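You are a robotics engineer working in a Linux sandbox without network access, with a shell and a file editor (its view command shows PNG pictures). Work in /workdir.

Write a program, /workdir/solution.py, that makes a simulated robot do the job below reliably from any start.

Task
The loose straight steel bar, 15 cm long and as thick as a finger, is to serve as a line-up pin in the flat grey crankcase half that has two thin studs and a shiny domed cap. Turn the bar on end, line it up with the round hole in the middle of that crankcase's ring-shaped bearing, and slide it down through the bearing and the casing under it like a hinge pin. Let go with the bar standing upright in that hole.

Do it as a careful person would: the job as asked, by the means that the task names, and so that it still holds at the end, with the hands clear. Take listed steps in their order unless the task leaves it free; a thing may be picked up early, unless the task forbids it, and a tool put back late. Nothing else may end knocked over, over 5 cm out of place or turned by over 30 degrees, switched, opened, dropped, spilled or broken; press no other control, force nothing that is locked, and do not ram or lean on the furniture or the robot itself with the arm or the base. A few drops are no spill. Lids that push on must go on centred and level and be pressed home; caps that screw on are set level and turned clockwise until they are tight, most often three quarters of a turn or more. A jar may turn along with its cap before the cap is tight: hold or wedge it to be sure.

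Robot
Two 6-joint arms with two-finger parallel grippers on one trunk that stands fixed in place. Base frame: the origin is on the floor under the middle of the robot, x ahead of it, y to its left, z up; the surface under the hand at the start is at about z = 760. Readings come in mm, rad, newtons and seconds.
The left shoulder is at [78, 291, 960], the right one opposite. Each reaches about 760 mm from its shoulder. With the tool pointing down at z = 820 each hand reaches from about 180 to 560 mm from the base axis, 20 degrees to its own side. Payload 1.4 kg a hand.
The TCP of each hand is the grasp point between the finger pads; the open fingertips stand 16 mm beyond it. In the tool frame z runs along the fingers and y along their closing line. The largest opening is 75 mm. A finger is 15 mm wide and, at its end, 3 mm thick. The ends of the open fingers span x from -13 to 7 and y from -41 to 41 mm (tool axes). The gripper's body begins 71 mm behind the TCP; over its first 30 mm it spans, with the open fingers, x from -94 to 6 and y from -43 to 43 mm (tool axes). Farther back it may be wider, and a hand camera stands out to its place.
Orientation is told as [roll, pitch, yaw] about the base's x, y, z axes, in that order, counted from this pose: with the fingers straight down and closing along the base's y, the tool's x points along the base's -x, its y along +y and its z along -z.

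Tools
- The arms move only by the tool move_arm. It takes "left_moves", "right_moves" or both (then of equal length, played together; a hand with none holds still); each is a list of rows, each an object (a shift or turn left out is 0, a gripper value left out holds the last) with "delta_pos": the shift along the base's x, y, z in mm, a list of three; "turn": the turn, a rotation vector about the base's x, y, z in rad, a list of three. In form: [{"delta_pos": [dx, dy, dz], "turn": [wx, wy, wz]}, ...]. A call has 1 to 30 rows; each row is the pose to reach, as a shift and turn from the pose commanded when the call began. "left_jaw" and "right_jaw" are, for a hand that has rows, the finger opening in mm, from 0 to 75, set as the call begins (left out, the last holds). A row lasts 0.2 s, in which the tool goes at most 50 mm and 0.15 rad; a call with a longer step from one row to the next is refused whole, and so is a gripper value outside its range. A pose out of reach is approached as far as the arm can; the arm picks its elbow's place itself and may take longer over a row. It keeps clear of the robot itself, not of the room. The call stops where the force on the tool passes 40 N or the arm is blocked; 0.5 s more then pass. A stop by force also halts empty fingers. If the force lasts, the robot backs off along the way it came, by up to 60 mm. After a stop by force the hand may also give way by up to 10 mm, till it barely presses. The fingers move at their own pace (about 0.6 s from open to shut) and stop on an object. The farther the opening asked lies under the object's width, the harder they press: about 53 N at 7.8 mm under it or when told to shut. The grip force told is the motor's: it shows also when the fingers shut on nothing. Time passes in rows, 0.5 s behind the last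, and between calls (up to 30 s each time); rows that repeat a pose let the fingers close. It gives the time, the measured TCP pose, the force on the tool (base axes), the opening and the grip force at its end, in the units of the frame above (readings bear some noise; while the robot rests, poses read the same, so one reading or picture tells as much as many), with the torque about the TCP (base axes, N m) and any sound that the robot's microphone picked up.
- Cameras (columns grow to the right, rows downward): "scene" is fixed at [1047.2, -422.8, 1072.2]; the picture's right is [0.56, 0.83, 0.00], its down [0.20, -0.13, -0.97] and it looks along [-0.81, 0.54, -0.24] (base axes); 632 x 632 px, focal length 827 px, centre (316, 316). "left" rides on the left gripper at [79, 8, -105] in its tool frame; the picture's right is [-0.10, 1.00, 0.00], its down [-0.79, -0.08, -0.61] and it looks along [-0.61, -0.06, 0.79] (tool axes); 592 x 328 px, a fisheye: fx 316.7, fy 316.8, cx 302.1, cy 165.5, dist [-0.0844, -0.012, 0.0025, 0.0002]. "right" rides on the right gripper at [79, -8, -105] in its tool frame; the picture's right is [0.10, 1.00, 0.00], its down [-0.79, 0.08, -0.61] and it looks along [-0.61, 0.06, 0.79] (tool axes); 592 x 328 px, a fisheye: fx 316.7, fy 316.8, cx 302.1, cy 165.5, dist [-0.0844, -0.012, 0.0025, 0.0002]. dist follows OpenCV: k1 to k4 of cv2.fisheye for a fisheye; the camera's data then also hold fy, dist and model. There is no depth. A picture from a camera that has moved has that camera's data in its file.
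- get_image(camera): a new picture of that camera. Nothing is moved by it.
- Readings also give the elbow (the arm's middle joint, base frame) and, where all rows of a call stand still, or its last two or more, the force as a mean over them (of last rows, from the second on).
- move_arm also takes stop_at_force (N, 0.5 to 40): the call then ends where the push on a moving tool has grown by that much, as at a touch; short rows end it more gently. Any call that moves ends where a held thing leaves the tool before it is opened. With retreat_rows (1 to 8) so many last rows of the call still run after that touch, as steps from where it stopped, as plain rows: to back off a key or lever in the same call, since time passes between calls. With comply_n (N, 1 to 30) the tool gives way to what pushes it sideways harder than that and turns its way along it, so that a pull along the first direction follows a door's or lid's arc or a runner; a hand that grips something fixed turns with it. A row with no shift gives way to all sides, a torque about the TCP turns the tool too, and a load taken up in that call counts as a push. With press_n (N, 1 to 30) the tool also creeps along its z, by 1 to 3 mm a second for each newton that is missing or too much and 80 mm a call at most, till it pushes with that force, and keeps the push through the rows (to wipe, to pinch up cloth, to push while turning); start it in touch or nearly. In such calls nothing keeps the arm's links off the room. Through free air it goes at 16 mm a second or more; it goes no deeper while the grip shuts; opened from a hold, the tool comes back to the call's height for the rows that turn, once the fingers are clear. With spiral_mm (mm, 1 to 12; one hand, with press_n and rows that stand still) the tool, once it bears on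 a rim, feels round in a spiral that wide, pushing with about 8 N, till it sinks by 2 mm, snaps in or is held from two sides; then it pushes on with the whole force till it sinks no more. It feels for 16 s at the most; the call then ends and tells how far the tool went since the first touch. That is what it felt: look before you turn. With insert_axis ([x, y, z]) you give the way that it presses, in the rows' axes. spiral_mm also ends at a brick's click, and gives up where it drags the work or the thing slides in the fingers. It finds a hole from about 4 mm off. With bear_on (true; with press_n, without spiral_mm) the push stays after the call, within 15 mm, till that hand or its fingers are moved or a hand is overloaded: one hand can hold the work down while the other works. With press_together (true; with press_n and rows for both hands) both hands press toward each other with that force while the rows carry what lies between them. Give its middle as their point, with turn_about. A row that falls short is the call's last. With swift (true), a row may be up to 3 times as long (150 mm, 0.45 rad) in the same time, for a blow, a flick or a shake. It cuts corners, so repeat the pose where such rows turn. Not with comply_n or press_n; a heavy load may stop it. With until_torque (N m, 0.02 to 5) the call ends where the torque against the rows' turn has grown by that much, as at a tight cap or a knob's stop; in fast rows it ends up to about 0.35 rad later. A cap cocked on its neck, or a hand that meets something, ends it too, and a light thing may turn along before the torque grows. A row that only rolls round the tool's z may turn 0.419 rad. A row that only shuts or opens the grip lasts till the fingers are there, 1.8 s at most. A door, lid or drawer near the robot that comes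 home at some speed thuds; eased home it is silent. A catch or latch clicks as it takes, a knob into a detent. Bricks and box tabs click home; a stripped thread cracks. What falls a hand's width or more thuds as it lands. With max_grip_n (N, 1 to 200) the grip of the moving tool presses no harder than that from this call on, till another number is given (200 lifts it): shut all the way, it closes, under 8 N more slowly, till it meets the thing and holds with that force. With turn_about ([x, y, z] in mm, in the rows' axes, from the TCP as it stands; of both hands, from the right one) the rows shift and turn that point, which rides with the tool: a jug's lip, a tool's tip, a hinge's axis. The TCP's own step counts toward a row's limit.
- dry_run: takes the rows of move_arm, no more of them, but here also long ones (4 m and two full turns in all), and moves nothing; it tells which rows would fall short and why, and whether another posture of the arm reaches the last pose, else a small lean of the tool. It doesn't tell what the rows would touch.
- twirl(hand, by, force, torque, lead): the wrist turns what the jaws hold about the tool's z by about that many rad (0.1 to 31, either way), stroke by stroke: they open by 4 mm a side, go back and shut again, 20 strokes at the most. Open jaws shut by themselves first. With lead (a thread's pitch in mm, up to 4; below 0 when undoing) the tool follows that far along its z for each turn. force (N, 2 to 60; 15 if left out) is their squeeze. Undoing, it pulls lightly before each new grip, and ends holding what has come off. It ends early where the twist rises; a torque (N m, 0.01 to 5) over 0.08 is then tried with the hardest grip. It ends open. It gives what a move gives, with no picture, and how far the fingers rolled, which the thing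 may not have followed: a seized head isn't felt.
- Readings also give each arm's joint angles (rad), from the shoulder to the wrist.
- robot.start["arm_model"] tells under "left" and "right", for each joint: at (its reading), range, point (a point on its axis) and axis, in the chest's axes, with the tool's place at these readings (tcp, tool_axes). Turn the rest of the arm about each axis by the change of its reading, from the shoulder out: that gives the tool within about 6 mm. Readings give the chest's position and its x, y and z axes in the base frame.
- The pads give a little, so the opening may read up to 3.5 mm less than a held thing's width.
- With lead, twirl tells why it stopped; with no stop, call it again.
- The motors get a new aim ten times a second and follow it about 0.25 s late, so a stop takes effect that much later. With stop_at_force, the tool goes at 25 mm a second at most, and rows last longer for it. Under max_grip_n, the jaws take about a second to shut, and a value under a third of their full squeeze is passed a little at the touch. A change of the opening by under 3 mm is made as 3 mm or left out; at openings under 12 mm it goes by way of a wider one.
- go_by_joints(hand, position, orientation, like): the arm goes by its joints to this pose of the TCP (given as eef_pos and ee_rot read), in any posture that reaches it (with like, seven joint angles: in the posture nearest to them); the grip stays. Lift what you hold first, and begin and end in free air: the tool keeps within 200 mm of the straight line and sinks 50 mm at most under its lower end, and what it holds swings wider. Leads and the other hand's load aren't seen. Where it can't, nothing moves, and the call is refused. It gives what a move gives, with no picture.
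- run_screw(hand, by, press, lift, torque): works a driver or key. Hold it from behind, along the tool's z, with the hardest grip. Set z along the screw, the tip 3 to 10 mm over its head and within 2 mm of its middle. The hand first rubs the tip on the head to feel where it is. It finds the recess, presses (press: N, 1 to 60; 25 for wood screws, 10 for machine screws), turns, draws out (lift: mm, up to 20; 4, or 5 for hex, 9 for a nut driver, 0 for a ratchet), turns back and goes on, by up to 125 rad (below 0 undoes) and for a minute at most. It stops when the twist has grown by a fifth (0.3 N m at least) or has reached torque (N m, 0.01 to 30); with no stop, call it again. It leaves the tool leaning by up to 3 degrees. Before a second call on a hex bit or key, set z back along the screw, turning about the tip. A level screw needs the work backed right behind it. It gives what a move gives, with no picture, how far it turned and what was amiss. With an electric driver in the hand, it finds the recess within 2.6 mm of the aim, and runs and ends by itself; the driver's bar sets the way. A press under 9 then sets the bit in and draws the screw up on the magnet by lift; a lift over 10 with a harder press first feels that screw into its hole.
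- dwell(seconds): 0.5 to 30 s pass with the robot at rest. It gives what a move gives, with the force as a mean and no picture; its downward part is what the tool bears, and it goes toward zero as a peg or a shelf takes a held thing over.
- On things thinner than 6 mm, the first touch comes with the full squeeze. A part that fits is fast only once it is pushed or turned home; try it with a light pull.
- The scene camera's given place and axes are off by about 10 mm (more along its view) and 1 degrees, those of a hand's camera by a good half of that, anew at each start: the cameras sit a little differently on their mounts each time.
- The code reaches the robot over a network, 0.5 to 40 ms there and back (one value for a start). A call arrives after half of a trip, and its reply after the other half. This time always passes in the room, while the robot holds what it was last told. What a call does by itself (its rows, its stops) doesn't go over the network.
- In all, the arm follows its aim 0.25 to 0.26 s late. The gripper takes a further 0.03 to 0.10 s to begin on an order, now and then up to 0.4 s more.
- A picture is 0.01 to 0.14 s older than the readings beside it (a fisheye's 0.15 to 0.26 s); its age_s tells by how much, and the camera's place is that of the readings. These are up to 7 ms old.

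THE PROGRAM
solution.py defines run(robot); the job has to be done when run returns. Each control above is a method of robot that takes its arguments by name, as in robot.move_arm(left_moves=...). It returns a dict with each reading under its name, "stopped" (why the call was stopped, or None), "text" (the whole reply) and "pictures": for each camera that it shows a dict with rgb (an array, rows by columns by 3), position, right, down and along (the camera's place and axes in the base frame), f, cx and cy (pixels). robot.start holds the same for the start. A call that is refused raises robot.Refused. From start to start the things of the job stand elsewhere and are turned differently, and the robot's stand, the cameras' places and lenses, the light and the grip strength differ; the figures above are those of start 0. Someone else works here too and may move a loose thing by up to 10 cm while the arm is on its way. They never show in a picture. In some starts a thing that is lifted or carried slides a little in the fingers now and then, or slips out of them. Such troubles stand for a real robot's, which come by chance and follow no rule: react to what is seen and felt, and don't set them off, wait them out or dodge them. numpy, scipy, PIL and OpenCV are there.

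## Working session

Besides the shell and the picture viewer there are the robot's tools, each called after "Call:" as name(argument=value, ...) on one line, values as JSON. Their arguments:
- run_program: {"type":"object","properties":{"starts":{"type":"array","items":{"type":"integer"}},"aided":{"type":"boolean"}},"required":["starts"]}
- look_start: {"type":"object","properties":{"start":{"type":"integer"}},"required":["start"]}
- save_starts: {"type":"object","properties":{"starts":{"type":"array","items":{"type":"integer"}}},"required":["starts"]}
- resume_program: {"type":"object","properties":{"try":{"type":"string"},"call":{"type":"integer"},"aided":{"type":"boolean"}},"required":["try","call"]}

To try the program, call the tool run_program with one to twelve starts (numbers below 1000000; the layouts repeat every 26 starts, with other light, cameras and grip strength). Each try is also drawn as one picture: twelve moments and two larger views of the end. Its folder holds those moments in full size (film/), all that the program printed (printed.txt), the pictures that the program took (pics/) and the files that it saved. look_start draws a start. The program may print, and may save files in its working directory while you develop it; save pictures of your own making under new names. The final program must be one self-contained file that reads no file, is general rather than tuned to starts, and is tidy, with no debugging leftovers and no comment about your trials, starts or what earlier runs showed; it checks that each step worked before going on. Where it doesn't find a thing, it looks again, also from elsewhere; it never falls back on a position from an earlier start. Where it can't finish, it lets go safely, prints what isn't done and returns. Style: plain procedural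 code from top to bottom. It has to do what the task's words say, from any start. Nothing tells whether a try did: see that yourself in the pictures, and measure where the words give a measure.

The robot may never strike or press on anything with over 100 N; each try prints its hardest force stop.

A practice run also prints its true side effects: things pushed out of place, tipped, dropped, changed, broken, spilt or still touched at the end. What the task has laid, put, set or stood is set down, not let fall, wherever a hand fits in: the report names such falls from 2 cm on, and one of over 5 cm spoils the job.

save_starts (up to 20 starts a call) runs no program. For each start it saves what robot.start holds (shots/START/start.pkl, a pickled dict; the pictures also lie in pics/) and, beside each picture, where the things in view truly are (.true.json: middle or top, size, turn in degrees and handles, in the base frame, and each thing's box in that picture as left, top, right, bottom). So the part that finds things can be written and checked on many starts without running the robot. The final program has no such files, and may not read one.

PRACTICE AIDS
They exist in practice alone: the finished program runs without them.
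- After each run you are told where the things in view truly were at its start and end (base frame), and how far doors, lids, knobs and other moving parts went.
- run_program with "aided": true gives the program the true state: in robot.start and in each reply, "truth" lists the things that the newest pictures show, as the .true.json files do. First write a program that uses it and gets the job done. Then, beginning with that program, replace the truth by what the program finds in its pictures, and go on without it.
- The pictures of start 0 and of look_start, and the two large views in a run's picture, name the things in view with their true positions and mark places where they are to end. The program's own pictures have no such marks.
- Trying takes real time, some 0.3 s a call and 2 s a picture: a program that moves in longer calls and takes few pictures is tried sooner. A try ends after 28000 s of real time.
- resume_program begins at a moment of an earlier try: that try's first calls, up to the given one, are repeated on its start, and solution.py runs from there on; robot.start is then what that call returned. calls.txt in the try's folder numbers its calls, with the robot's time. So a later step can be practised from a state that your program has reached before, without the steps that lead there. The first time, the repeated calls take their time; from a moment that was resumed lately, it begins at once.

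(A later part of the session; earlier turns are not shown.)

```bash
cd /workdir; cat dev/p2b_see.py dev/p2c_bar.py dev/p2e_held.py; cat dev/build.sh; cat dev/lib.py
```

```text
# ---------------------------------------------------------------- pictures

def project(camera, points):
    """The pixels, as column and row, at which a camera sees these points."""
    seen = (points - camera.position) @ camera.axes
    off_axis = np.hypot(seen[..., 0], seen[..., 1]) + 1e-9
    if camera.dist is None:
        scale = 1 / np.maximum(seen[..., 2], 1)
    else:
        angle = np.minimum(np.arctan2(off_axis, seen[..., 2]), 1.3)
        scale = angle * np.polyval([*camera.dist[::-1], 1], angle**2) / off_axis
    return (camera.centre + camera.focal * scale[..., None] * seen[..., :2]).astype(np.float32)


def sample(image, pixels):
    pixels = pixels if pixels.ndim == 3 else pixels[None]
    return cv2.remap(image, pixels, None, cv2.INTER_LINEAR)


def blur(image, sigma, sigma_y=None):
    return cv2.GaussianBlur(image, (0, 0), sigma, sigmaY=sigma_y or sigma)


def blur_within(image, mask, sigma):
    return blur(image * mask, sigma) / (blur(mask, sigma) + 1e-6)


def grid(middle, first, second, half_sizes, pitch):
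    """Points of a plane as a picture: its rows run along `first` and its columns along `second`."""
    a, b = (np.arange(-round(half / pitch), round(half / pitch) + 1) * pitch for half in half_sizes)
    return middle + a[:, None, None] * first + b[None, :, None] * second


def moved(camera, spin, by=0.0, pivot=None):
    """The camera turned about a point, or about itself, and then shifted."""
    pivot = camera.position if pivot is None else pivot
    changes = {"position": pivot + turn(spin) @ (camera.position - pivot) + by, "axes": turn(spin) @ camera.axes}
    return SimpleNamespace(**{**vars(camera), **changes})


def read_camera(picture):
    axes = np.column_stack([picture["right"], picture["down"], picture["along"]])
    shade = np.log(picture["rgb"].astype(np.float32).mean(2) + 12)
    return SimpleNamespace(position=np.array(picture["position"], float), axes=Rotation.from_matrix(axes).as_matrix(),
                           focal=np.array([picture["f"], picture.get("fy", picture["f"])]), dist=picture.get("dist"),
                           centre=np.array([picture["cx"], picture["cy"]]), shade=shade, free=np.ones_like(shade))


def free_pixels(lens, opening):
    """Where a hand's camera, given in tool axes, sees past its own gripper and within its lens."""
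    free = np.zeros(lens.shade.shape, np.uint8)
    cv2.circle(free, lens.centre.astype(int), int(0.98 * lens.focal[0]), 1, -1)
    finger = np.array([[7, 0, 16], [7, 3, 16], [7, 33, -60], [7, 33, -75], [-50, 0, -62], [-13, 0, 16]]) + [0, opening / 2, 0]
    body = np.array([[7, -45, -60], [7, 45, -60], [7, 45, -95], [7, -45, -95]])
    for part in (finger, finger * [1, -1, 1], body):
        cv2.fillConvexPoly(free, cv2.convexHull(project(lens, part).astype(np.int32)), 0)
    free = (ndimage.distance_transform_edt(free) > 15).astype(np.float32)
    return np.pad(free[3:-3, 3:-3], 3)


# ---------------------------------------------------------------- seeing the crankcase

def draw_case(pitch, detail):
    """The crankcase's top as points about its bore, their light and dark pattern, and which of them count."""
    fine = 4 / pitch
    points = grid(CASE_MIDDLE + (CASE_TOP - BENCH) * UP, [1, 0, 0], [0, 1, 0], (140, 140), pitch)
    pattern = np.zeros((points.shape[0] * 4, points.shape[1] * 4), np.float32)

    def pixels(places):
        return np.round((np.array(places)[..., 1::-1] - points[0, 0, 1::-1]) * fine + 1.5).astype(np.int32)

    cv2.fillPoly(pattern, [pixels(CASE_FACE)], 1)
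    for bolt in CASE_BOLTS:
        cv2.circle(pattern, pixels(bolt), round(6.5 * fine), 1, -1)
    cv2.fillPoly(pattern, [pixels(pocket) for pocket in CASE_POCKETS], -1)
    cv2.circle(pattern, pixels(CASE_RECESS), round(CASE_RECESS[2] * fine), -0.6, -1)
    cv2.circle(pattern, pixels(CASE_RECESS), round(41 * fine), 0, -1)
    cv2.circle(pattern, pixels(CASE_DOME), round(CASE_DOME[2] * fine), 0, -1)
    cv2.line(pattern, *pixels(CASE_STRAP), 0.5, round(22 * fine))
    for bolt in CASE_BOLTS:
        cv2.circle(pattern, pixels(bolt), round(2.6 * fine), -1, -1)
    known = cv2.resize((pattern != 0).astype(np.float32), points.shape[:2], interpolation=cv2.INTER_AREA)
    pattern = cv2.resize(pattern, points.shape[:2], interpolation=cv2.INTER_AREA)
    return points, (blur(pattern, detail / pitch) - blur(pattern, 6 * detail / pitch)) * known, known > 0.6


def relief(camera, detail):
    """A picture's light and dark at one scale, given in pixels."""
    return (blur_within(camera.shade, camera.free, detail) - blur_within(camera.shade, camera.free, 6 * detail)) * camera.free


def in_base(case, points):
    return case.bore + points @ turn(case.yaw * UP).T


def case_distance(case, points):
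    """The level distance of points from the crankcase's body; below 0 they lie within its outline."""
    local = (points - case.bore) @ turn(case.yaw * UP)
    return np.array([-cv2.pointPolygonTest(np.float32(CASE_HULL), (x, y), True) for x, y, _ in local.tolist()])


def stud_distance(case, points):
    """The level distance of points from the nearer stud."""
    local = ((points - case.bore) @ turn(case.yaw * UP))[..., :2]
    studs = np.linspace(*np.swapaxes(CASE_STUDS, 0, 1), 20).reshape(-1, 2)
    return np.linalg.norm(local[..., None, :] - studs, axis=-1).min(-1) - 4


def fit_camera(camera, case):
    """Move the camera until the crankcase looks as it should. Gives that camera and how well it fits."""
    pivot = in_base(case, CASE_MIDDLE) + (CASE_TOP - BENCH) * UP
    zoom = camera.focal[0] / np.linalg.norm(pivot - camera.position)
    for pitch, detail in ((4, 2.4), (2, 1.0)):
        points, pattern, known = draw_case(pitch, detail)
        points, pattern = in_base(case, points[known]), pattern[known]
        seen = sample(camera.free, project(camera, points))[0] > 0.9
        if seen.mean() < 0.4:
            return camera, 0.0
        points, pattern = points[seen], (pattern[seen] - pattern[seen].mean()) / pattern[seen].std()
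        image = relief(camera, 0.75 * detail * zoom)

        def misfit(change):
            pixels = project(moved(camera, change[:3] / 200, change[3:], pivot), points)
            shades = ndimage.map_coordinates(image, pixels.T[::-1], order=1)
            return np.r_[(shades - shades.mean()) / (shades.std() + 1e-6) - pattern, change / 8]

        fit = optimize.least_squares(misfit, np.zeros(6), loss="soft_l1", max_nfev=20,
                                     jac=lambda change: optimize.approx_fprime(change, misfit, 0.2))
        camera = moved(camera, fit.x[:3] / 200, fit.x[3:], pivot)
    return camera, 1 - np.mean(fit.fun[:-6] ** 2) / 2


def search_case(camera, middle, radius, yaws):
    """Search round a place for the crankcase, allowing for the camera's tilt being off.

    Gives the levelled camera and the crankcase's bore and yaw as seen from there, or None.
    """
    pitch = 3.5
    points, pattern, _ = draw_case(pitch, 3.0)
    centre = (np.array(pattern.shape) - 1) / 2
    patterns = [cv2.warpAffine(pattern, cv2.getRotationMatrix2D(centre, np.degrees(yaw), 1), pattern.shape) for yaw in yaws]
    plane = grid(middle * [1, 1, 0] + CASE_TOP * UP, [1, 0, 0], [0, 1, 0], (radius + 140, radius + 140), pitch)
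    zoom = camera.focal[0] / np.linalg.norm(middle - camera.position)
    image = np.tanh(relief(camera, 2.2 * zoom) / 0.3)
    guesses = []
    for tilt in product((-0.075, -0.025, 0.025, 0.075), repeat=2):
        tilted = moved(camera, np.r_[tilt, 0])
        view = sample(image, project(tilted, plane))
        scores = np.array([cv2.matchTemplate(view, each, cv2.TM_CCORR) for each in patterns])
        k, row, column = np.unravel_index(scores.argmax(), scores.shape)
        place = plane[row + int(centre[0]), column + int(centre[1])] * [1, 1, 0] + BENCH * UP
        guesses.append((scores.max(), tilted, SimpleNamespace(bore=place - turn(yaws[k] * UP) @ CASE_MIDDLE, yaw=yaws[k])))
    fits = [(*fit_camera(tilted, case), case) for _, tilted, case in sorted(guesses, key=lambda guess: -guess[0])[:2]]
    return max(fits, key=lambda fit: fit[1])


# ---------------------------------------------------------------- seeing the bar on the bench

def box(image, length, width, ahead=0, aside=0):
    """At each pixel, the mean over a rectangle that lies so many pixels off it."""
    mean = cv2.blur(image, (round(length) | 1, round(width) | 1))
    return np.roll(mean, (-round(aside), -round(ahead)), (0, 1))


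def find_streaks(camera, middle, radius, angles):
    """Shiny streaks on the bench that are about as long as the bar, best first, each as its middle and angle."""
    pitch = 1.5
    middle = middle * [1, 1, 0] + BAR_AXIS * UP
    pixels = project(camera, grid(middle, [0, 1, 0], [1, 0, 0], (radius + 110, radius + 110), pitch))
    disc = cv2.getStructuringElement(cv2.MORPH_ELLIPSE, (7, 7))
    shine = cv2.morphologyEx(blur(sample(camera.shade, pixels), 0.5), cv2.MORPH_TOPHAT, disc)
    layers = np.dstack([np.tanh(shine / 0.25), sample(camera.free, pixels)])
    centre = (len(layers) - 1) / 2
    streaks = []
    for angle in angles:
        turned = cv2.warpAffine(layers, cv2.getRotationMatrix2D((centre, centre), np.degrees(angle), 1), layers.shape[:2])
        shine, free = turned[..., 0], box(turned[..., 1], 11, 9)
        beside = np.maximum(box(shine, 11, 5, aside=-9), box(shine, 11, 5, aside=9))
        ridge = (cv2.dilate(box(shine, 11, 3), np.ones((3, 1))) - beside) * free
        parts = [box(ridge + 0.1 * (1 - free), 13, 1, ahead / pitch) for ahead in (-52, -17, 17, 52)]
        beyond = [box(np.maximum(ridge, 0), 7, 1, ahead / pitch) for ahead in (-100, 100)]
        score = (np.min(parts, 0) + np.mean(parts, 0)) / 2 - 0.8 * np.max(beyond, 0)
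        score[box(free, BAR_LENGTH / pitch, 1) < 0.5] = 0
        for row, column in zip(*np.nonzero((score == cv2.dilate(score, np.ones((15, 15)))) & (score > 0.04))):
            offset = pitch * ((column - centre) * heading(angle) + (row - centre) * heading(angle + np.pi / 2))
            if np.linalg.norm(offset) < radius:
                streaks.append((score[row, column], middle + offset, angle))
    return [streak[1:] for streak in sorted(streaks, key=lambda streak: -streak[0])]


def fit_bar(camera, middle, angle, scales):
    """Fit the bar, its head toward `angle`, to a streak: each of its sections looks the same all along.

    Gives its ends, head first, how much of the streak that explains, and how much it looks like the bar.
    """
    def strip(middle, angle, half_sizes):
        pixels = project(camera, grid(middle, heading(angle), heading(angle + np.pi / 2), half_sizes, 0.5))
        shade, free = sample(camera.shade, pixels), sample(camera.free, pixels)
        slope = np.gradient(blur(shade, 1), 0.5, axis=1)
        return np.tanh((slope - blur(slope, 6, 0.1)) / 0.06) * free, shade * free, free

    def section(rows, scale, stations):
        last, first = (np.round(rows + scale * (BAR_LENGTH - 2 * station)).astype(int) for station in stations)
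        edges, shade, count = sums[:, last] - sums[:, first]
        return edges / (count + 4), shade / (count + 1e-3), count

    angles = angle + np.radians(np.arange(-8, 8.1, 0.5))
    angle = max(angles, key=lambda each: np.sum(strip(middle, each, (50, 13))[0].sum(0) ** 2))
    sums = np.cumsum(strip(middle, angle, (175, 30)), 1)
    rows = np.arange(-120, 121) + 350
    gains = np.zeros((len(scales), len(rows), 121))
    for gain, scale in zip(gains, scales):
        gain -= 10 * (scale - 1) ** 2
        for *stations, half_width in BAR_SECTIONS:
            edges, _, count = section(rows, scale, stations)
            gain += ndimage.convolve1d((edges**2 - 0.06) * count, np.ones(4 * half_width + 1)) / 2000
    gains[..., :46] = gains[..., -46:] = -np.inf
    k, row, column = np.unravel_index(gains.argmax(), gains.shape)
    across = slice(column - 18, column + 19)
    shaft, *beyond = (section(rows[row], scales[k], stations) for stations in ((32, 134), (-28, -6), (156, 178)))
    contrast = np.std(shaft[0][across]) - max(np.std(each[0][across]) for each in beyond)
    highlight = np.max((shaft[1] - ndimage.grey_opening(shaft[1], 25))[column - 14:column + 15])
    darkness = max(shaft[1][:10].mean(), shaft[1][-10:].mean()) - shaft[1][across].mean()
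    middle = middle + (row - 120) / 2 * heading(angle) + (column - 60) / 2 * heading(angle + np.pi / 2)
    likeness = 2 * contrast + min(highlight / 0.3, 1) - 2 * max(darkness - 0.5, 0) - 2 * max(0.6 - gains.max(), 0)
    return SimpleNamespace(ends=middle + np.outer([0.5, -0.5], heading(angle)) * BAR_LENGTH, gain=gains.max(), likeness=likeness)


def in_view(camera, points):
    """Which points of the bench a camera sees, and from near enough."""
    return sample(camera.free, project(camera, points)).reshape(points.shape[:-1]) * (np.linalg.norm(points - camera.position, axis=-1) < SIGHT)


def find_bars(camera, case, middle, radius):
    """What looks like the bar round a place, best first.

    A head that stands out from the thin end adds to the likeness. What is out of view or
    lies in line with the crankcase or its studs takes from it.
    """
    bars = []
    for place, angle in find_streaks(camera, middle, radius, np.radians(np.arange(0, 180, 5))):
        known = any(np.linalg.norm(np.linspace(*bar.ends, 9) - place, axis=1).min() < 30 for bar in bars)
        if len(bars) < 8 and not known and np.linalg.norm(place - camera.position) < SIGHT:
            fits = [fit_bar(camera, place, angle + flip, np.arange(0.91, 1.1, 0.03)) for flip in (0, np.pi)]
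            other, bar = sorted(fits, key=lambda fit: fit.gain)
            line = np.linspace(*bar.ends, 15)
            raised = line + (camera.position - line) * (STUD_TOP - BAR_AXIS) / (camera.position[2] - BAR_AXIS)
            clear = np.mean(in_view(camera, line) * (case_distance(case, raised) > -15))
            bar.margin = bar.gain - other.gain
            bar.likeness = (bar.likeness + min(bar.margin / 0.2, 1)) * clear - 0.8 * np.mean(stud_distance(case, raised) < 18)
            bars.append(bar)
    return sorted(bars, key=lambda bar: -bar.likeness)


# ---------------------------------------------------------------- seeing the bar over the bore

def bar_radius(station):
    return np.interp(station, [0, 22, 29, 136, 138, BAR_LENGTH], [9, 9, 6, 6, 5.3, 5.3])


def changes(camera, reference, plane):
    """Whether each point of a plane looks other (0.5) or the same (-0.5) as in an earlier picture from there."""
    pixels = project(camera, plane)
    now, free, rays = sample(camera.shade, pixels), sample(camera.free, pixels), plane - camera.position
    odds = []
    for height in (BENCH, CASE_TOP):
        behind = camera.position + rays * (height - camera.position[2]) / np.minimum(rays[..., 2:], -1)
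        pixels = project(reference, behind)
        before, free = sample(reference.shade, pixels), free * sample(reference.free, pixels)
        change = blur(now - before, 0.7)
        change -= blur((cv2.medianBlur(np.clip(128 + 100 * change, 0, 255).astype(np.uint8), 45) - 128.0) / 100, 3)
        edges = ndimage.maximum_filter(np.hypot(*np.gradient(blur(before, 0.8))), 3)
        shadow = (change < 0) * np.clip(np.median(now) + 0.2 - now, 0, 1)
        odds.append(abs(change) / (0.04 + 0.7 * edges + 0.4 * shadow))
    return (np.tanh(np.min(odds, 0) ** 2 / 2) - 0.5) * free


def spot_bar(camera, reference, ends, heights, reach):
    """Find the raised bar near where it is expected, by what has changed between two heights.

    Gives the normal of the plane through camera and bar, and a score for each of the SLIDES along the bar.
    """
    axis, middle = unit(ends[1] - ends[0]), ends.mean(0)
    side = unit(np.cross(axis, middle - camera.position))
    plane = grid(middle, axis, side, (95 + SLIDES[-1], 50 + reach), 1.0)
    counts = (heights[0] < plane[..., 2]) & (plane[..., 2] < heights[1])
    evidence = np.float32(changes(camera, reference, plane) * counts)
    stretch = max(abs(np.tan(np.arcsin(unit(middle - camera.position) @ axis))), 0.2)
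    station, across = np.meshgrid(BAR_LENGTH / 2 + np.arange(-95, 96), np.arange(-50, 51), indexing="ij")
    outside = np.min([np.hypot(across, (station - k) / stretch) - bar_radius(k) for k in range(151)], 0)
    pattern = np.float32(np.clip(0.5 - outside, 0, 1) - 0.4 * np.clip(np.minimum(outside, 9 - outside), 0, 1)) / 1200
    angles = np.arange(-reach / 2, reach / 2 + 0.1, 0.5)
    turned = [cv2.warpAffine(pattern, cv2.getRotationMatrix2D((50, 95), angle, 1), pattern.shape[::-1]) for angle in angles]
    scores = np.array([cv2.matchTemplate(evidence, each, cv2.TM_CCORR) for each in turned])
    k, row, column = np.unravel_index(scores.argmax(), scores.shape)
    middle = middle + SLIDES[row] * axis + (column - reach) * side
    normal = np.cross(axis + side * np.tan(np.radians(angles[k])), middle - camera.position)
    return unit(normal), scores.max((0, 2))


def triangulate_bar(sights, ends, heights):
    """The raised bar's ends from two pairs of a picture and its reference, or None if they don't both show it."""
    for reach in (50, 8):
        normals, scores = zip(*[spot_bar(camera, reference, ends, heights, reach) for camera, reference in sights])
        axis = unit(np.cross(*normals))
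        axis *= np.sign(axis[2])
        best = np.argmax(np.sum(scores, 0))
        if DEBUG: note('tri', reach, np.round(np.array(scores)[:, best], 2), SLIDES[np.argmax(scores, 1)], SLIDES[best], np.degrees(axis[:2]))
        if min(score[best] for score in scores) < 0.1 or lean(axis) > 0.6:
            return None
        middle = ends.mean(0) + SLIDES[best] * unit(ends[1] - ends[0])
        rows = np.array([*normals, axis])
        middle = np.linalg.solve(rows, dot(rows, np.array([camera.position for camera, _ in sights] + [middle])))
        ends = middle + np.outer([-0.5, 0.5], axis) * BAR_LENGTH
    return ends
cd /workdir/dev
cat p1_head.py p2_geom.py p2b_see.py p2c_bar.py p2e_held.py p3_motion.py p2d_view.py p4_find.py p5_task.py > all.py
cat all.py tail.py > ../solution.py
python3 -c "import ast;ast.parse(open('/workdir/solution.py').read())"
import sys; sys.path.insert(0,'/workdir/dev')
import kin, pickle, glob, time
from sheet import sheet
note=print; DEBUG=True; P=eval(open('/workdir/dev/params.txt').read())
for f in ('p1_head','p2_geom','p2b_see','p2c_bar','p2e_held','p2d_view'):
    try: exec(compile(open(f'/workdir/dev/{f}.py').read(),f,'exec'))
    except FileNotFoundError: pass
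np.set_printoptions(precision=1,suppress=True,linewidth=170)
def chain(c): return pickle.load(open(c['file'],'rb')).get('chain',[])
def thing(c,name):
    for t in c['truth'] or []:
        if t['name'].startswith(name): return t
def bore_of(c):
    t=thing(c,'stator')
    if t: return np.array(t['top'][:2]+[760.])
    t=thing(c,'domed')
    if t: return np.array(t['centre'])*[1,1,0]+[5,105,760]
def cam_of(c,last=None):
    cam=read_camera(c); h=c['name']; L=last or c['last']
    if h!='scene':
        p=np.array(L[h+'_eef_pos']); R=kin.rot_of(L[h+'_ee_rot'])
        lens=SimpleNamespace(**{**vars(cam),'position':R.T@(cam.position-p),'axes':R.T@cam.axes})
        cam.free=free_pixels(lens,L[h+'_width'])
    cam.rgb=c['rgb']
    return cam
def fake_rig(s=0):
    d,th=kin.load(s); rig=SimpleNamespace(aim={},lens={})
    for h in HANDS:
        p=np.array(d[h+'_eef_pos']); R=kin.rot_of(d[h+'_ee_rot']); rig.aim[h]=(p,R); cam=read_camera(d['pictures'][h])
        rig.lens[h]=SimpleNamespace(**{**vars(cam),'position':R.T@(cam.position-p),'axes':R.T@cam.axes})
    return rig
def bench(*kinds):
    D=[d for d in pickle.load(open('/workdir/dev/bench2.pkl','rb')) if d['kind'] in kinds]
    for d in D: d['cam'].shade=d['cam'].shade.astype(np.float32); d['cam'].free=d['cam'].free.astype(np.float32)
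    return D
```

Call:
run_program(starts=[0,28], aided=true)

```text
start 0: the program ran to its end; ended at 141 s after 72 calls; force stops 0; side effects: none; picture: runs/012_start0/film.png
truly, at the start (base frame, mm): extension bar middle [360.0, 18.0, 769.0], turned 149.0 degrees; stator seat on the outer side of the flywheel side top [657.0, -7.0, 777.0], turned -90.0 degrees; domed hub cap middle [652.0, -112.0, 798.0], turned -90.0 degrees; gear cluster middle [680.0, 250.0, 805.0], turned -90.0 degrees
truly, at the end (base frame, mm): extension bar middle [658.0, -7.0, 835.0], turned -83.0 degrees; stator seat on the outer side of the flywheel side top [657.0, -7.0, 777.0], turned -90.0 degrees; gear cluster middle [680.0, 250.0, 805.0], turned -90.0 degrees
truly, parts that move: selector wheel turns from -36 (shut) to 36 (open) degrees: 0 at the start, 0 to 0 on the way, 0 at the end; roller lever turns from 0 (shut) to 18 (open) degrees: 0.1 at the start, 0.1 to 0.1 on the way, 0.1 at the end; lever roller turns from 0 (shut) to 360 (open) degrees: 0.1 at the start, 0.1 to 0.1 on the way, 0.1 at the end
The bar isn't in the hand; looking for it again.
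Over the bore: 14.9 mm off its middle, leaning 2.8 degrees.
Over the bore: 5.9 mm off its middle, leaning 2.0 degrees.
Let go: the bar's head is 3.6 mm from the middle of the bore's bottom; it leans 1.2 degrees.
Done: the bar stands upright in the bore.
cpu 11 t 141.4 pics 16

start 28: the program ran to its end; ended at 228 s after 147 calls; force stops 0; side effects: none; picture: runs/012_start28/film.png
truly, at the start (base frame, mm): extension bar middle [461.0, 104.0, 769.0], turned -37.0 degrees; stator seat on the outer side of the flywheel side top [607.0, -107.0, 777.0], turned -90.0 degrees; domed hub cap middle [602.0, -212.0, 798.0], turned -90.0 degrees; gear cluster middle [630.0, 150.0, 805.0], turned -90.0 degrees; flywheel side crankcase middle [580.0, -150.0, 789.0], turned -90.0 degrees; steel strap middle [677.0, -219.0, 819.0], turned -45.0 degrees
truly, at the end (base frame, mm): extension bar middle [608.0, -109.0, 835.0], turned -176.0 degrees; stator seat on the outer side of the flywheel side top [607.0, -107.0, 777.0], turned -90.0 degrees; domed hub cap middle [602.0, -212.0, 798.0], turned -90.0 degrees; steel strap middle [677.0, -219.0, 819.0], turned -45.0 degrees; gear cluster middle [630.0, 150.0, 805.0], turned -90.0 degrees; flywheel side crankcase middle [580.0, -150.0, 789.0], turned -90.0 degrees
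truly, parts that move: roller lever turns from 0 (shut) to 18 (open) degrees: 0.1 at the start, 0.1 to 0.1 on the way, 0.1 at the end; selector wheel turns from -36 (shut) to 36 (open) degrees: 0 at the start, 0 to 0 on the way, 0 at the end
Laying the bar so that it can be taken by its thin end.
! 27 43.9 stopped in row 3 (left hand): the held thing left the tool;  
! 53 79.6 stopped in row 6 (left hand): the held thing left the tool;  
The bar isn't in the hand; looking for it again.
Laying the bar so that it can be taken by its thin end.
Over the bore: 7.6 mm off its middle, leaning 2.6 degrees.
Over the bore: 1.1 mm off its middle, leaning 0.7 degrees.
Let go: the bar's head is 3.2 mm from the middle of the bore's bottom; it leans 0.0 degrees.
Done: the bar stands upright in the bore.
cpu 19 t 228.3 pics 23
```

```bash
cd /workdir; ls runs/012_start0 | head -40; cut -c1-230 runs/012_start0/log.txt
```

```text
calls.txt
film
film.png
log.txt
pics
printed.txt
shot_01_right.pkl
shot_02_left.pkl
shot_03_left.pkl
shot_04_right.pkl
shot_05_left.pkl
shot_06_right.pkl
shot_07_right.pkl
shot_08_right.pkl
shot_09_left.pkl
shot_10_left.pkl
shot_11_left.pkl
shot_12_left.pkl
shot_13_left.pkl
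shot_14_left.pkl
shot_15_left.pkl
shot_16_left.pkl
sights_12.pkl
sights_14.pkl
sights_16.pkl
solution.py
look right 45.12205669071391 0.74 [ 469.72  -44.44 1083.68]
  | 1 3.2 l 13 d[-6.2, 198.1, -17.9] 11.5 p[289.0, 349.4, 952.1] F[-0.4, -0.9, 0.4] w75.0 0.1  
  | 2 5.9 r 11 d[170.3, 100.7, 78.8] 40.9 p[466.5, -44.2, 1085.6] F[-4.9, 0.0, -1.5] w0.0 40.7  
  # shot 1 right ['look_at', 'find_case', 'stand_bar'] [([360.0, 18.0, 769.0], 149.0, 1, [760.0, 779.0])]
case 0.73 namespace(bore=array([656.72,  -7.78, 760.  ]), yaw=np.float64(-0.014553551894250024))
watch right [-138.91  -83.91] [50.8  39.05] [ 62.37 115.93] 2.68 [[18.0, 151.0, -15.0, 4.0], [-1.0, 98.0, 74.0, -108.0]]
watch left [132.72  77.72] [49.   49.04] [71.64 74.25] 1.09 [[-33.0, 142.0, 14.0, 97.0], [-11.0, 122.0, -40.0, 90.0]]
look left 44.0 0.87 [ 424.05  240.23 1028.51]
  | 4 10.9 r 16 d[-179.7, -305.6, -133.7] 41.3 p[291.4, -349.0, 951.8] F[1.6, 0.8, 1.2] w0.0 40.5  
  | 5 14.0 l 13 d[134.0, -109.8, 78.5] 62.1 p[421.1, 242.8, 1028.5] F[-3.7, 2.3, -1.7] w0.0 41.2  
  # shot 2 left ['look_at', 'find_bar', 'stand_bar'] [([360.0, 18.0, 769.0], 149.0, 1, [760.0, 779.0])]
far left [400. 100.] [(np.float64(3.2), np.float64(0.24), array([342.33,  20.59])), (np.float64(0.47), np.float64(0.04), array([564.92, 318.94]))]
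look left 56.089214649520635 0.95 [352.35 -25.48 924.9 ]
  | 7 19.1 l 14 d[-71.7, -265.7, -103.6] 71.2 p[350.1, -21.6, 926.0] F[-1.8, 4.7, 1.3] w0.0 40.6  
  # shot 3 left ['look_at', 'confirm_bar', 'find_bar'] [([360.0, 18.0, 769.0], 149.0, 1, [760.0, 779.0])]
close [(np.float64(3.09), np.float64(0.26), array([358.68,  42.9 ]), np.float64(150.0)), (np.float64(1.59), np.float64(0.06), array([296.6 ,  -4.91]), np.float64(-89.0))]
namespace(hand='right', station=120.0, facing=1, slant=np.float64(0.24434609527920614), tip=-0.12, opening=55.0, merit=np.float64(0.16353076116453114)) None
  | 9 26.0 l 27 d[-62.4, 375.5, 25.1] 132.6 p[287.7, 349.6, 948.3] F[-1.4, 0.8, -1.5] w0.0 40.8  
  | 10 32.5 r 30 d[26.4, 393.5, -48.9] 153.0 p[317.0, 41.5, 904.1] F[-4.3, -7.5, -1.1] w55.5 0.1  
  | 11 33.9 r 4 d[1.6, 24.4, -3.0] 9.5 p[319.3, 67.0, 900.7] F[-0.9, -3.9, -0.5] w55.5 0.0  
  | 12 35.4 r 5 d[0.0, -0.0, -65.0] 0.0 p[318.0, 68.8, 840.0] F[1.2, 1.3, 1.8] w55.5 0.0  
  | 13 36.3 r 2 d[0.0, -1.0, -6.9] 0.0 p[317.2, 67.3, 831.4] F[0.5, 0.0, 2.0] w55.5 0.1  
  # shot 4 right ['track_bar', 'hover', 'stand_bar'] [([378.0, -30.0, 769.0], 144.0, 58, [756.0, 782.0])]
track (np.float32(2.31), np.float64(0.8), [[18.0, -82.0], [25.0, -72.0]])
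>> The bar isn't in the hand; looking for it again.
look left 41.617304093369626 0.85 [ 406.36  189.65 1021.59]
  | 15 38.0 r 5 d[0.0, 0.0, 73.8] 0.0 p[317.1, 64.2, 890.3] F[1.9, 0.2, -1.6] w55.5 0.0  
  | 16 44.5 r 30 d[-26.4, -392.6, 47.1] 153.0 p[291.8, -325.9, 945.4] F[1.9, 0.9, -1.3] w55.5 0.1  
  | 17 45.9 r 4 d[-1.6, -24.3, 2.9] 9.5 p[288.1, -350.8, 947.7] F[-0.2, 1.3, -1.5] w55.5 0.0  
  | 18 49.0 l 13 d[116.4, -160.4, 71.6] 60.4 p[405.4, 190.5, 1021.7] F[-3.5, 2.5, -3.6] w0.0 40.9  
  # shot 5 left ['look_at', 'find_bar', 'stand_bar'] [([378.0, -30.0, 769.0], 144.0, 58, [756.0, 782.0])]
far left [358.68  42.9 ] [(np.float64(2.93), np.float64(0.17), array([360.76, -20.95])), (np.float64(0.39), np.float64(0.03), array([593.27, 322.65]))]
look right 56.515484603779164 1.05 [293.8   10.08 910.88]
  | 20 53.8 l 13 d[-116.4, 160.4, -71.6] 60.4 p[291.4, 351.2, 949.5] F[3.4, 1.0, 0.8] w0.0 40.2  
  | 21 57.3 r 15 d[3.8, 360.1, -39.1] 47.1 p[294.6, 8.4, 912.7] F[-3.9, -4.1, -1.4] w0.0 40.7  
  # shot 6 right ['look_at', 'confirm_bar', 'find_bar'] [([378.0, -30.0, 769.0], 144.0, 58, [756.0, 782.0])]
close [(np.float64(3.21), np.float64(0.25), array([378.01, -38.98]), np.float64(147.0)), (np.float64(0.38), np.float64(0.0), array([ 372.67, -100.37]), np.float64(-1.0))]
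namespace(hand='right', station=120.0, facing=1, slant=np.float64(0.3490658503988659), tip=0, opening=55.0, merit=np.float64(0.24526816681365063)) None
  | 23 63.5 r 24 d[43.6, -22.1, -13.0] 120.4 p[338.0, -12.4, 893.4] F[2.6, 4.0, -0.5] w54.8 0.1  
  | 24 65.0 r 5 d[0.0, 0.0, -65.0] 0.0 p[337.1, -10.5, 838.5] F[0.0, -0.5, 1.4] w54.8 0.1  
  | 25 65.9 r 2 d[0.2, -1.6, -5.7] 0.0 p[337.5, -11.0, 832.3] F[0.0, 1.2, 1.2] w54.8 0.1  
  # shot 7 right ['track_bar', 'hover', 'stand_bar'] [([378.0, -30.0, 769.0], 144.0, 58, [756.0, 782.0])]
track (np.float32(1.82), np.float64(1.44), [[15.0, 6.0], [16.0, 7.0]])
  | 27 67.3 r 3 d[15.7, 8.4, 5.7] 0.5 p[350.5, -4.5, 835.0] F[-1.8, -3.6, 0.6] w54.8 0.0  
  # shot 8 right ['track_bar', 'hover', 'stand_bar'] [([378.0, -30.0, 769.0], 144.0, 58, [756.0, 782.0])]
track (np.float32(1.75), np.float64(1.51), [[2.0, -3.0], [2.0, -3.0]])
  | 29 68.6 r 3 d[4.8, -3.5, -27.2] 0.8 p[357.1, -4.6, 810.9] F[0.0, -1.5, 0.8] w54.8 0.1  
  | 30 69.5 r 2 d[-1.8, -3.4, -3.1] 0.0 p[355.6, -8.3, 806.3] F[-0.5, 1.0, 1.8] w54.8 0.0  
  | 31 70.4 r 2 d[-0.2, 0.2, -14.0] 0.0 p[355.2, -8.3, 792.5] F[-1.0, 0.1, 1.8] w54.8 0.2  
  | 32 71.1 r 1 d[0.1, 0.2, -4.0] 0.0 p[355.2, -8.1, 787.9] F[-1.1, -0.8, 1.5] w54.8 0.2  
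  | 33 71.8 r 1 d[0.1, 0.0, -4.0] 0.0 p[355.2, -7.7, 785.3] F[-2.4, -2.0, 2.3] w54.8 0.1  
  | 34 72.5 r 1 d[0.1, -0.2, -4.0] 0.0 p[355.3, -7.7, 785.2] F[-1.1, -0.6, 3.0] w54.8 0.7  
  | 35 73.2 r 1 d[0.0, 0.0, -5.0] 0.0 p[355.2, -7.6, 785.0] F[-2.2, -1.7, 6.6] w54.8 0.4  
  | 36 75.2 r 5 d[0.0, 0.0, 0.0] 0.0 p[356.1, -7.2, 785.0] F[-3.6, -3.1, 5.7] w10.2 52.5  
  | 37 76.9 r 6 d[0.0, 0.0, 50.0] 0.0 p[353.2, -12.5, 813.3] F[2.0, 2.2, -2.5] w10.2 53.1  
watch left [132.72  77.72] [49.   49.04] [71.64 74.25] 1.09 [[-33.0, 142.0, 14.0, 97.0], [-11.0, 122.0, -40.0, 90.0]]
  | 38 78.6 r 4 d[0.0, 0.0, 38.4] 0.0 p[354.0, -12.3, 850.2] F[0.6, 0.6, -3.4] w10.2 52.7  
  | 39 85.1 r 30 d[95.7, -86.8, 115.9] 131.6 p[448.3, -98.9, 964.6] F[0.4, 2.5, -1.0] w10.2 53.0  
  | 40 86.6 r 5 d[6.5, -5.9, 7.9] 7.9 p[456.0, -104.7, 971.9] F[2.8, 1.9, -0.7] w10.2 53.0  
  | 41 92.3 l 26 d[201.8, -229.2, -41.5] 139.0 p[492.0, 122.8, 913.6] F[-0.8, 1.0, 1.1] w0.0 40.2  
  | 42 95.8 l 15 d[213.7, -15.1, 120.3] 46.5 p[703.3, 103.9, 1033.5] F[-2.2, 0.4, 0.5] w0.0 40.5  
  # shot 9 left ['start_watch', 'set_in_bore', 'stand_bar'] [([459.0, -103.0, 942.0], 17.0, 89, [866.0, 1017.0])]
ref 0.69 [ -4.54 -12.11  12.67] [ 0.37 -4.95 -0.82]
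  | 44 99.7 l 15 d[-213.7, 15.1, -120.3] 46.5 p[493.4, 121.3, 904.6] F[4.1, -1.6, -0.1] w0.0 40.9  
  # shot 10 left ['start_watch', 'set_in_bore', 'stand_bar'] [([459.0, -103.0, 942.0], 17.0, 89, [866.0, 1017.0])]
ref 0.75 [-16.78  -4.66  13.91] [-0.24 -5.   -1.82]
  | 46 103.1 r 13 d[188.6, 92.4, 0.0] 0.0 p[642.4, -13.8, 976.6] F[-6.3, -2.5, -1.4] w10.2 53.3  
  # shot 11 left ['measure_bar', 'line_up', 'slide_in'] [([647.0, -14.0, 945.0], 11.0, 90, [870.0, 1021.0])]
fit 0.68
  | 48 106.7 l 15 d[213.7, -15.1, 120.3] 46.5 p[703.0, 104.1, 1032.2] F[-9.1, 0.5, -2.5] w0.0 41.1  
  # shot 12 left ['measure_bar', 'line_up', 'slide_in'] [([647.0, -14.0, 945.0], 11.0, 90, [870.0, 1021.0])]
fit 0.67
tri 50 [0.39 0.33] [17 22] 17 [ 2.64 -0.81]
tri 8 [0.38 0.43] [0 0] 0 [ 2.64 -0.81]
>> Over the bore: 14.9 mm off its middle, leaning 2.8 degrees.
  | 50 108.7 r 4 d[8.5, 8.0, -42.1] 2.8 p[652.0, -7.4, 939.7] F[-0.3, -0.2, 0.9] w10.2 53.2  
  | 51 109.6 r 2 d[-1.1, 1.6, -5.0] 1.0 p[651.2, -6.0, 934.5] F[0.1, -0.4, 1.3] w10.2 53.2  
  # shot 13 left ['measure_bar', 'line_up', 'slide_in'] [([660.0, -11.0, 903.0], 81.0, 89, [828.0, 979.0])]
fit 0.67
  | 53 113.2 l 15 d[-213.7, 15.1, -120.3] 46.5 p[491.8, 122.0, 905.2] F[3.4, -1.2, -1.0] w0.0 40.3  
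  # shot 14 left ['measure_bar', 'line_up', 'slide_in'] [([660.0, -11.0, 903.0], 81.0, 89, [828.0, 979.0])]
fit 0.67
tri 50 [0.38 0.34] [4 7] 4 [0.42 1.92]
tri 8 [0.42 0.33] [-5 -1] -3 [0.42 1.92]
>> Over the bore: 5.9 mm off its middle, leaning 2.0 degrees.
  | 55 114.8 r 2 d[-1.9, 2.3, -0.8] 2.0 p[650.3, -4.0, 932.5] F[-0.1, -0.7, 0.9] w10.2 52.7  
  | 56 115.7 r 2 d[-1.0, 0.2, 1.2] 0.8 p[649.5, -3.3, 931.7] F[-1.5, -0.9, -0.5] w10.2 53.5  
  | 57 116.6 r 2 d[-0.2, -0.6, 2.0] 0.0 p[649.7, -3.7, 931.8] F[1.2, -0.7, -1.0] w10.2 53.1  
  | 58 117.5 r 2 d[-0.2, -0.1, -14.0] 0.0 p[648.7, -3.4, 925.6] F[0.8, 0.3, 2.4] w10.2 53.2  
  | 59 118.4 r 2 d[0.1, -0.4, -14.0] 0.0 p[648.8, -3.5, 908.1] F[-2.5, -1.8, 1.7] w10.2 53.1  
  | 60 119.3 r 2 d[0.7, -0.1, -14.0] 0.0 p[650.3, -3.1, 894.7] F[-0.1, 0.4, 1.7] w10.2 53.0  
  | 61 120.3 r 2 d[-0.5, -0.6, -14.0] 0.0 p[649.6, -3.7, 880.6] F[0.8, -0.3, 0.4] w10.2 52.9  
  | 62 121.0 r 1 d[0.1, -0.2, -5.8] 0.0 p[649.6, -3.4, 874.2] F[0.9, 0.7, 1.3] w10.2 53.1  
  | 63 121.7 r 1 d[0.1, -0.3, -4.0] 0.0 p[649.3, -3.9, 869.9] F[-1.0, 0.2, 3.2] w10.2 53.1  
  | 64 122.4 r 1 d[0.2, -0.0, -4.0] 0.0 p[649.1, -3.7, 866.2] F[0.5, 0.3, 1.3] w10.2 53.1  
  | 65 123.1 r 1 d[0.4, -0.2, -4.0] 0.0 p[649.8, -3.2, 865.8] F[-0.2, 1.7, 1.5] w10.2 53.0  
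rest 0.07912367151095623 0.32414488860565527
  | 66 125.0 r 5 d[0.0, 0.0, 0.0] 0.0 p[651.5, -2.2, 869.5] F[-2.3, -1.1, 1.0] w55.0 0.0  
  | 67 126.9 r 7 d[-71.8, -35.2, 35.0] 0.0 p[580.5, -37.5, 893.3] F[4.2, 2.2, -1.3] w55.0 0.1  
  | 68 131.4 r 20 d[-290.7, -312.0, 49.7] 81.2 p[286.8, -349.4, 950.3] F[-3.8, 1.2, -0.9] w55.0 0.1  
  # shot 15 left ['measure_bar', 'set_in_bore', 'stand_bar'] [([658.0, -7.0, 835.0], -83.0, 92, [759.0, 910.0])]
fit 0.69
  | 70 135.1 l 15 d[213.7, -15.1, 120.3] 46.5 p[703.7, 104.9, 1033.5] F[-8.6, 1.3, -2.3] w0.0 40.4  
  # shot 16 left ['measure_bar', 'set_in_bore', 'stand_bar'] [([658.0, -7.0, 835.0], -83.0, 92, [759.0, 910.0])]
fit 0.67
tri 50 [0.34 0.38] [ 2 -3] 2 [ 0.86 -0.83]
tri 8 [0.31 0.38] [ 0 -4] -1 [ 0.86 -0.83]
final [[ -0.64   3.38   1.04] [  1.62   1.21 151.01]]
>> Let go: the bar's head is 3.6 mm from the middle of the bore's bottom; it leans 1.2 degrees.
  | 72 141.4 l 26 d[-415.6, 244.3, -78.8] 142.4 p[292.6, 348.6, 949.7] F[2.8, 0.0, -0.3] w0.0 40.7  
>> Done: the bar stands upright in the bore.
```

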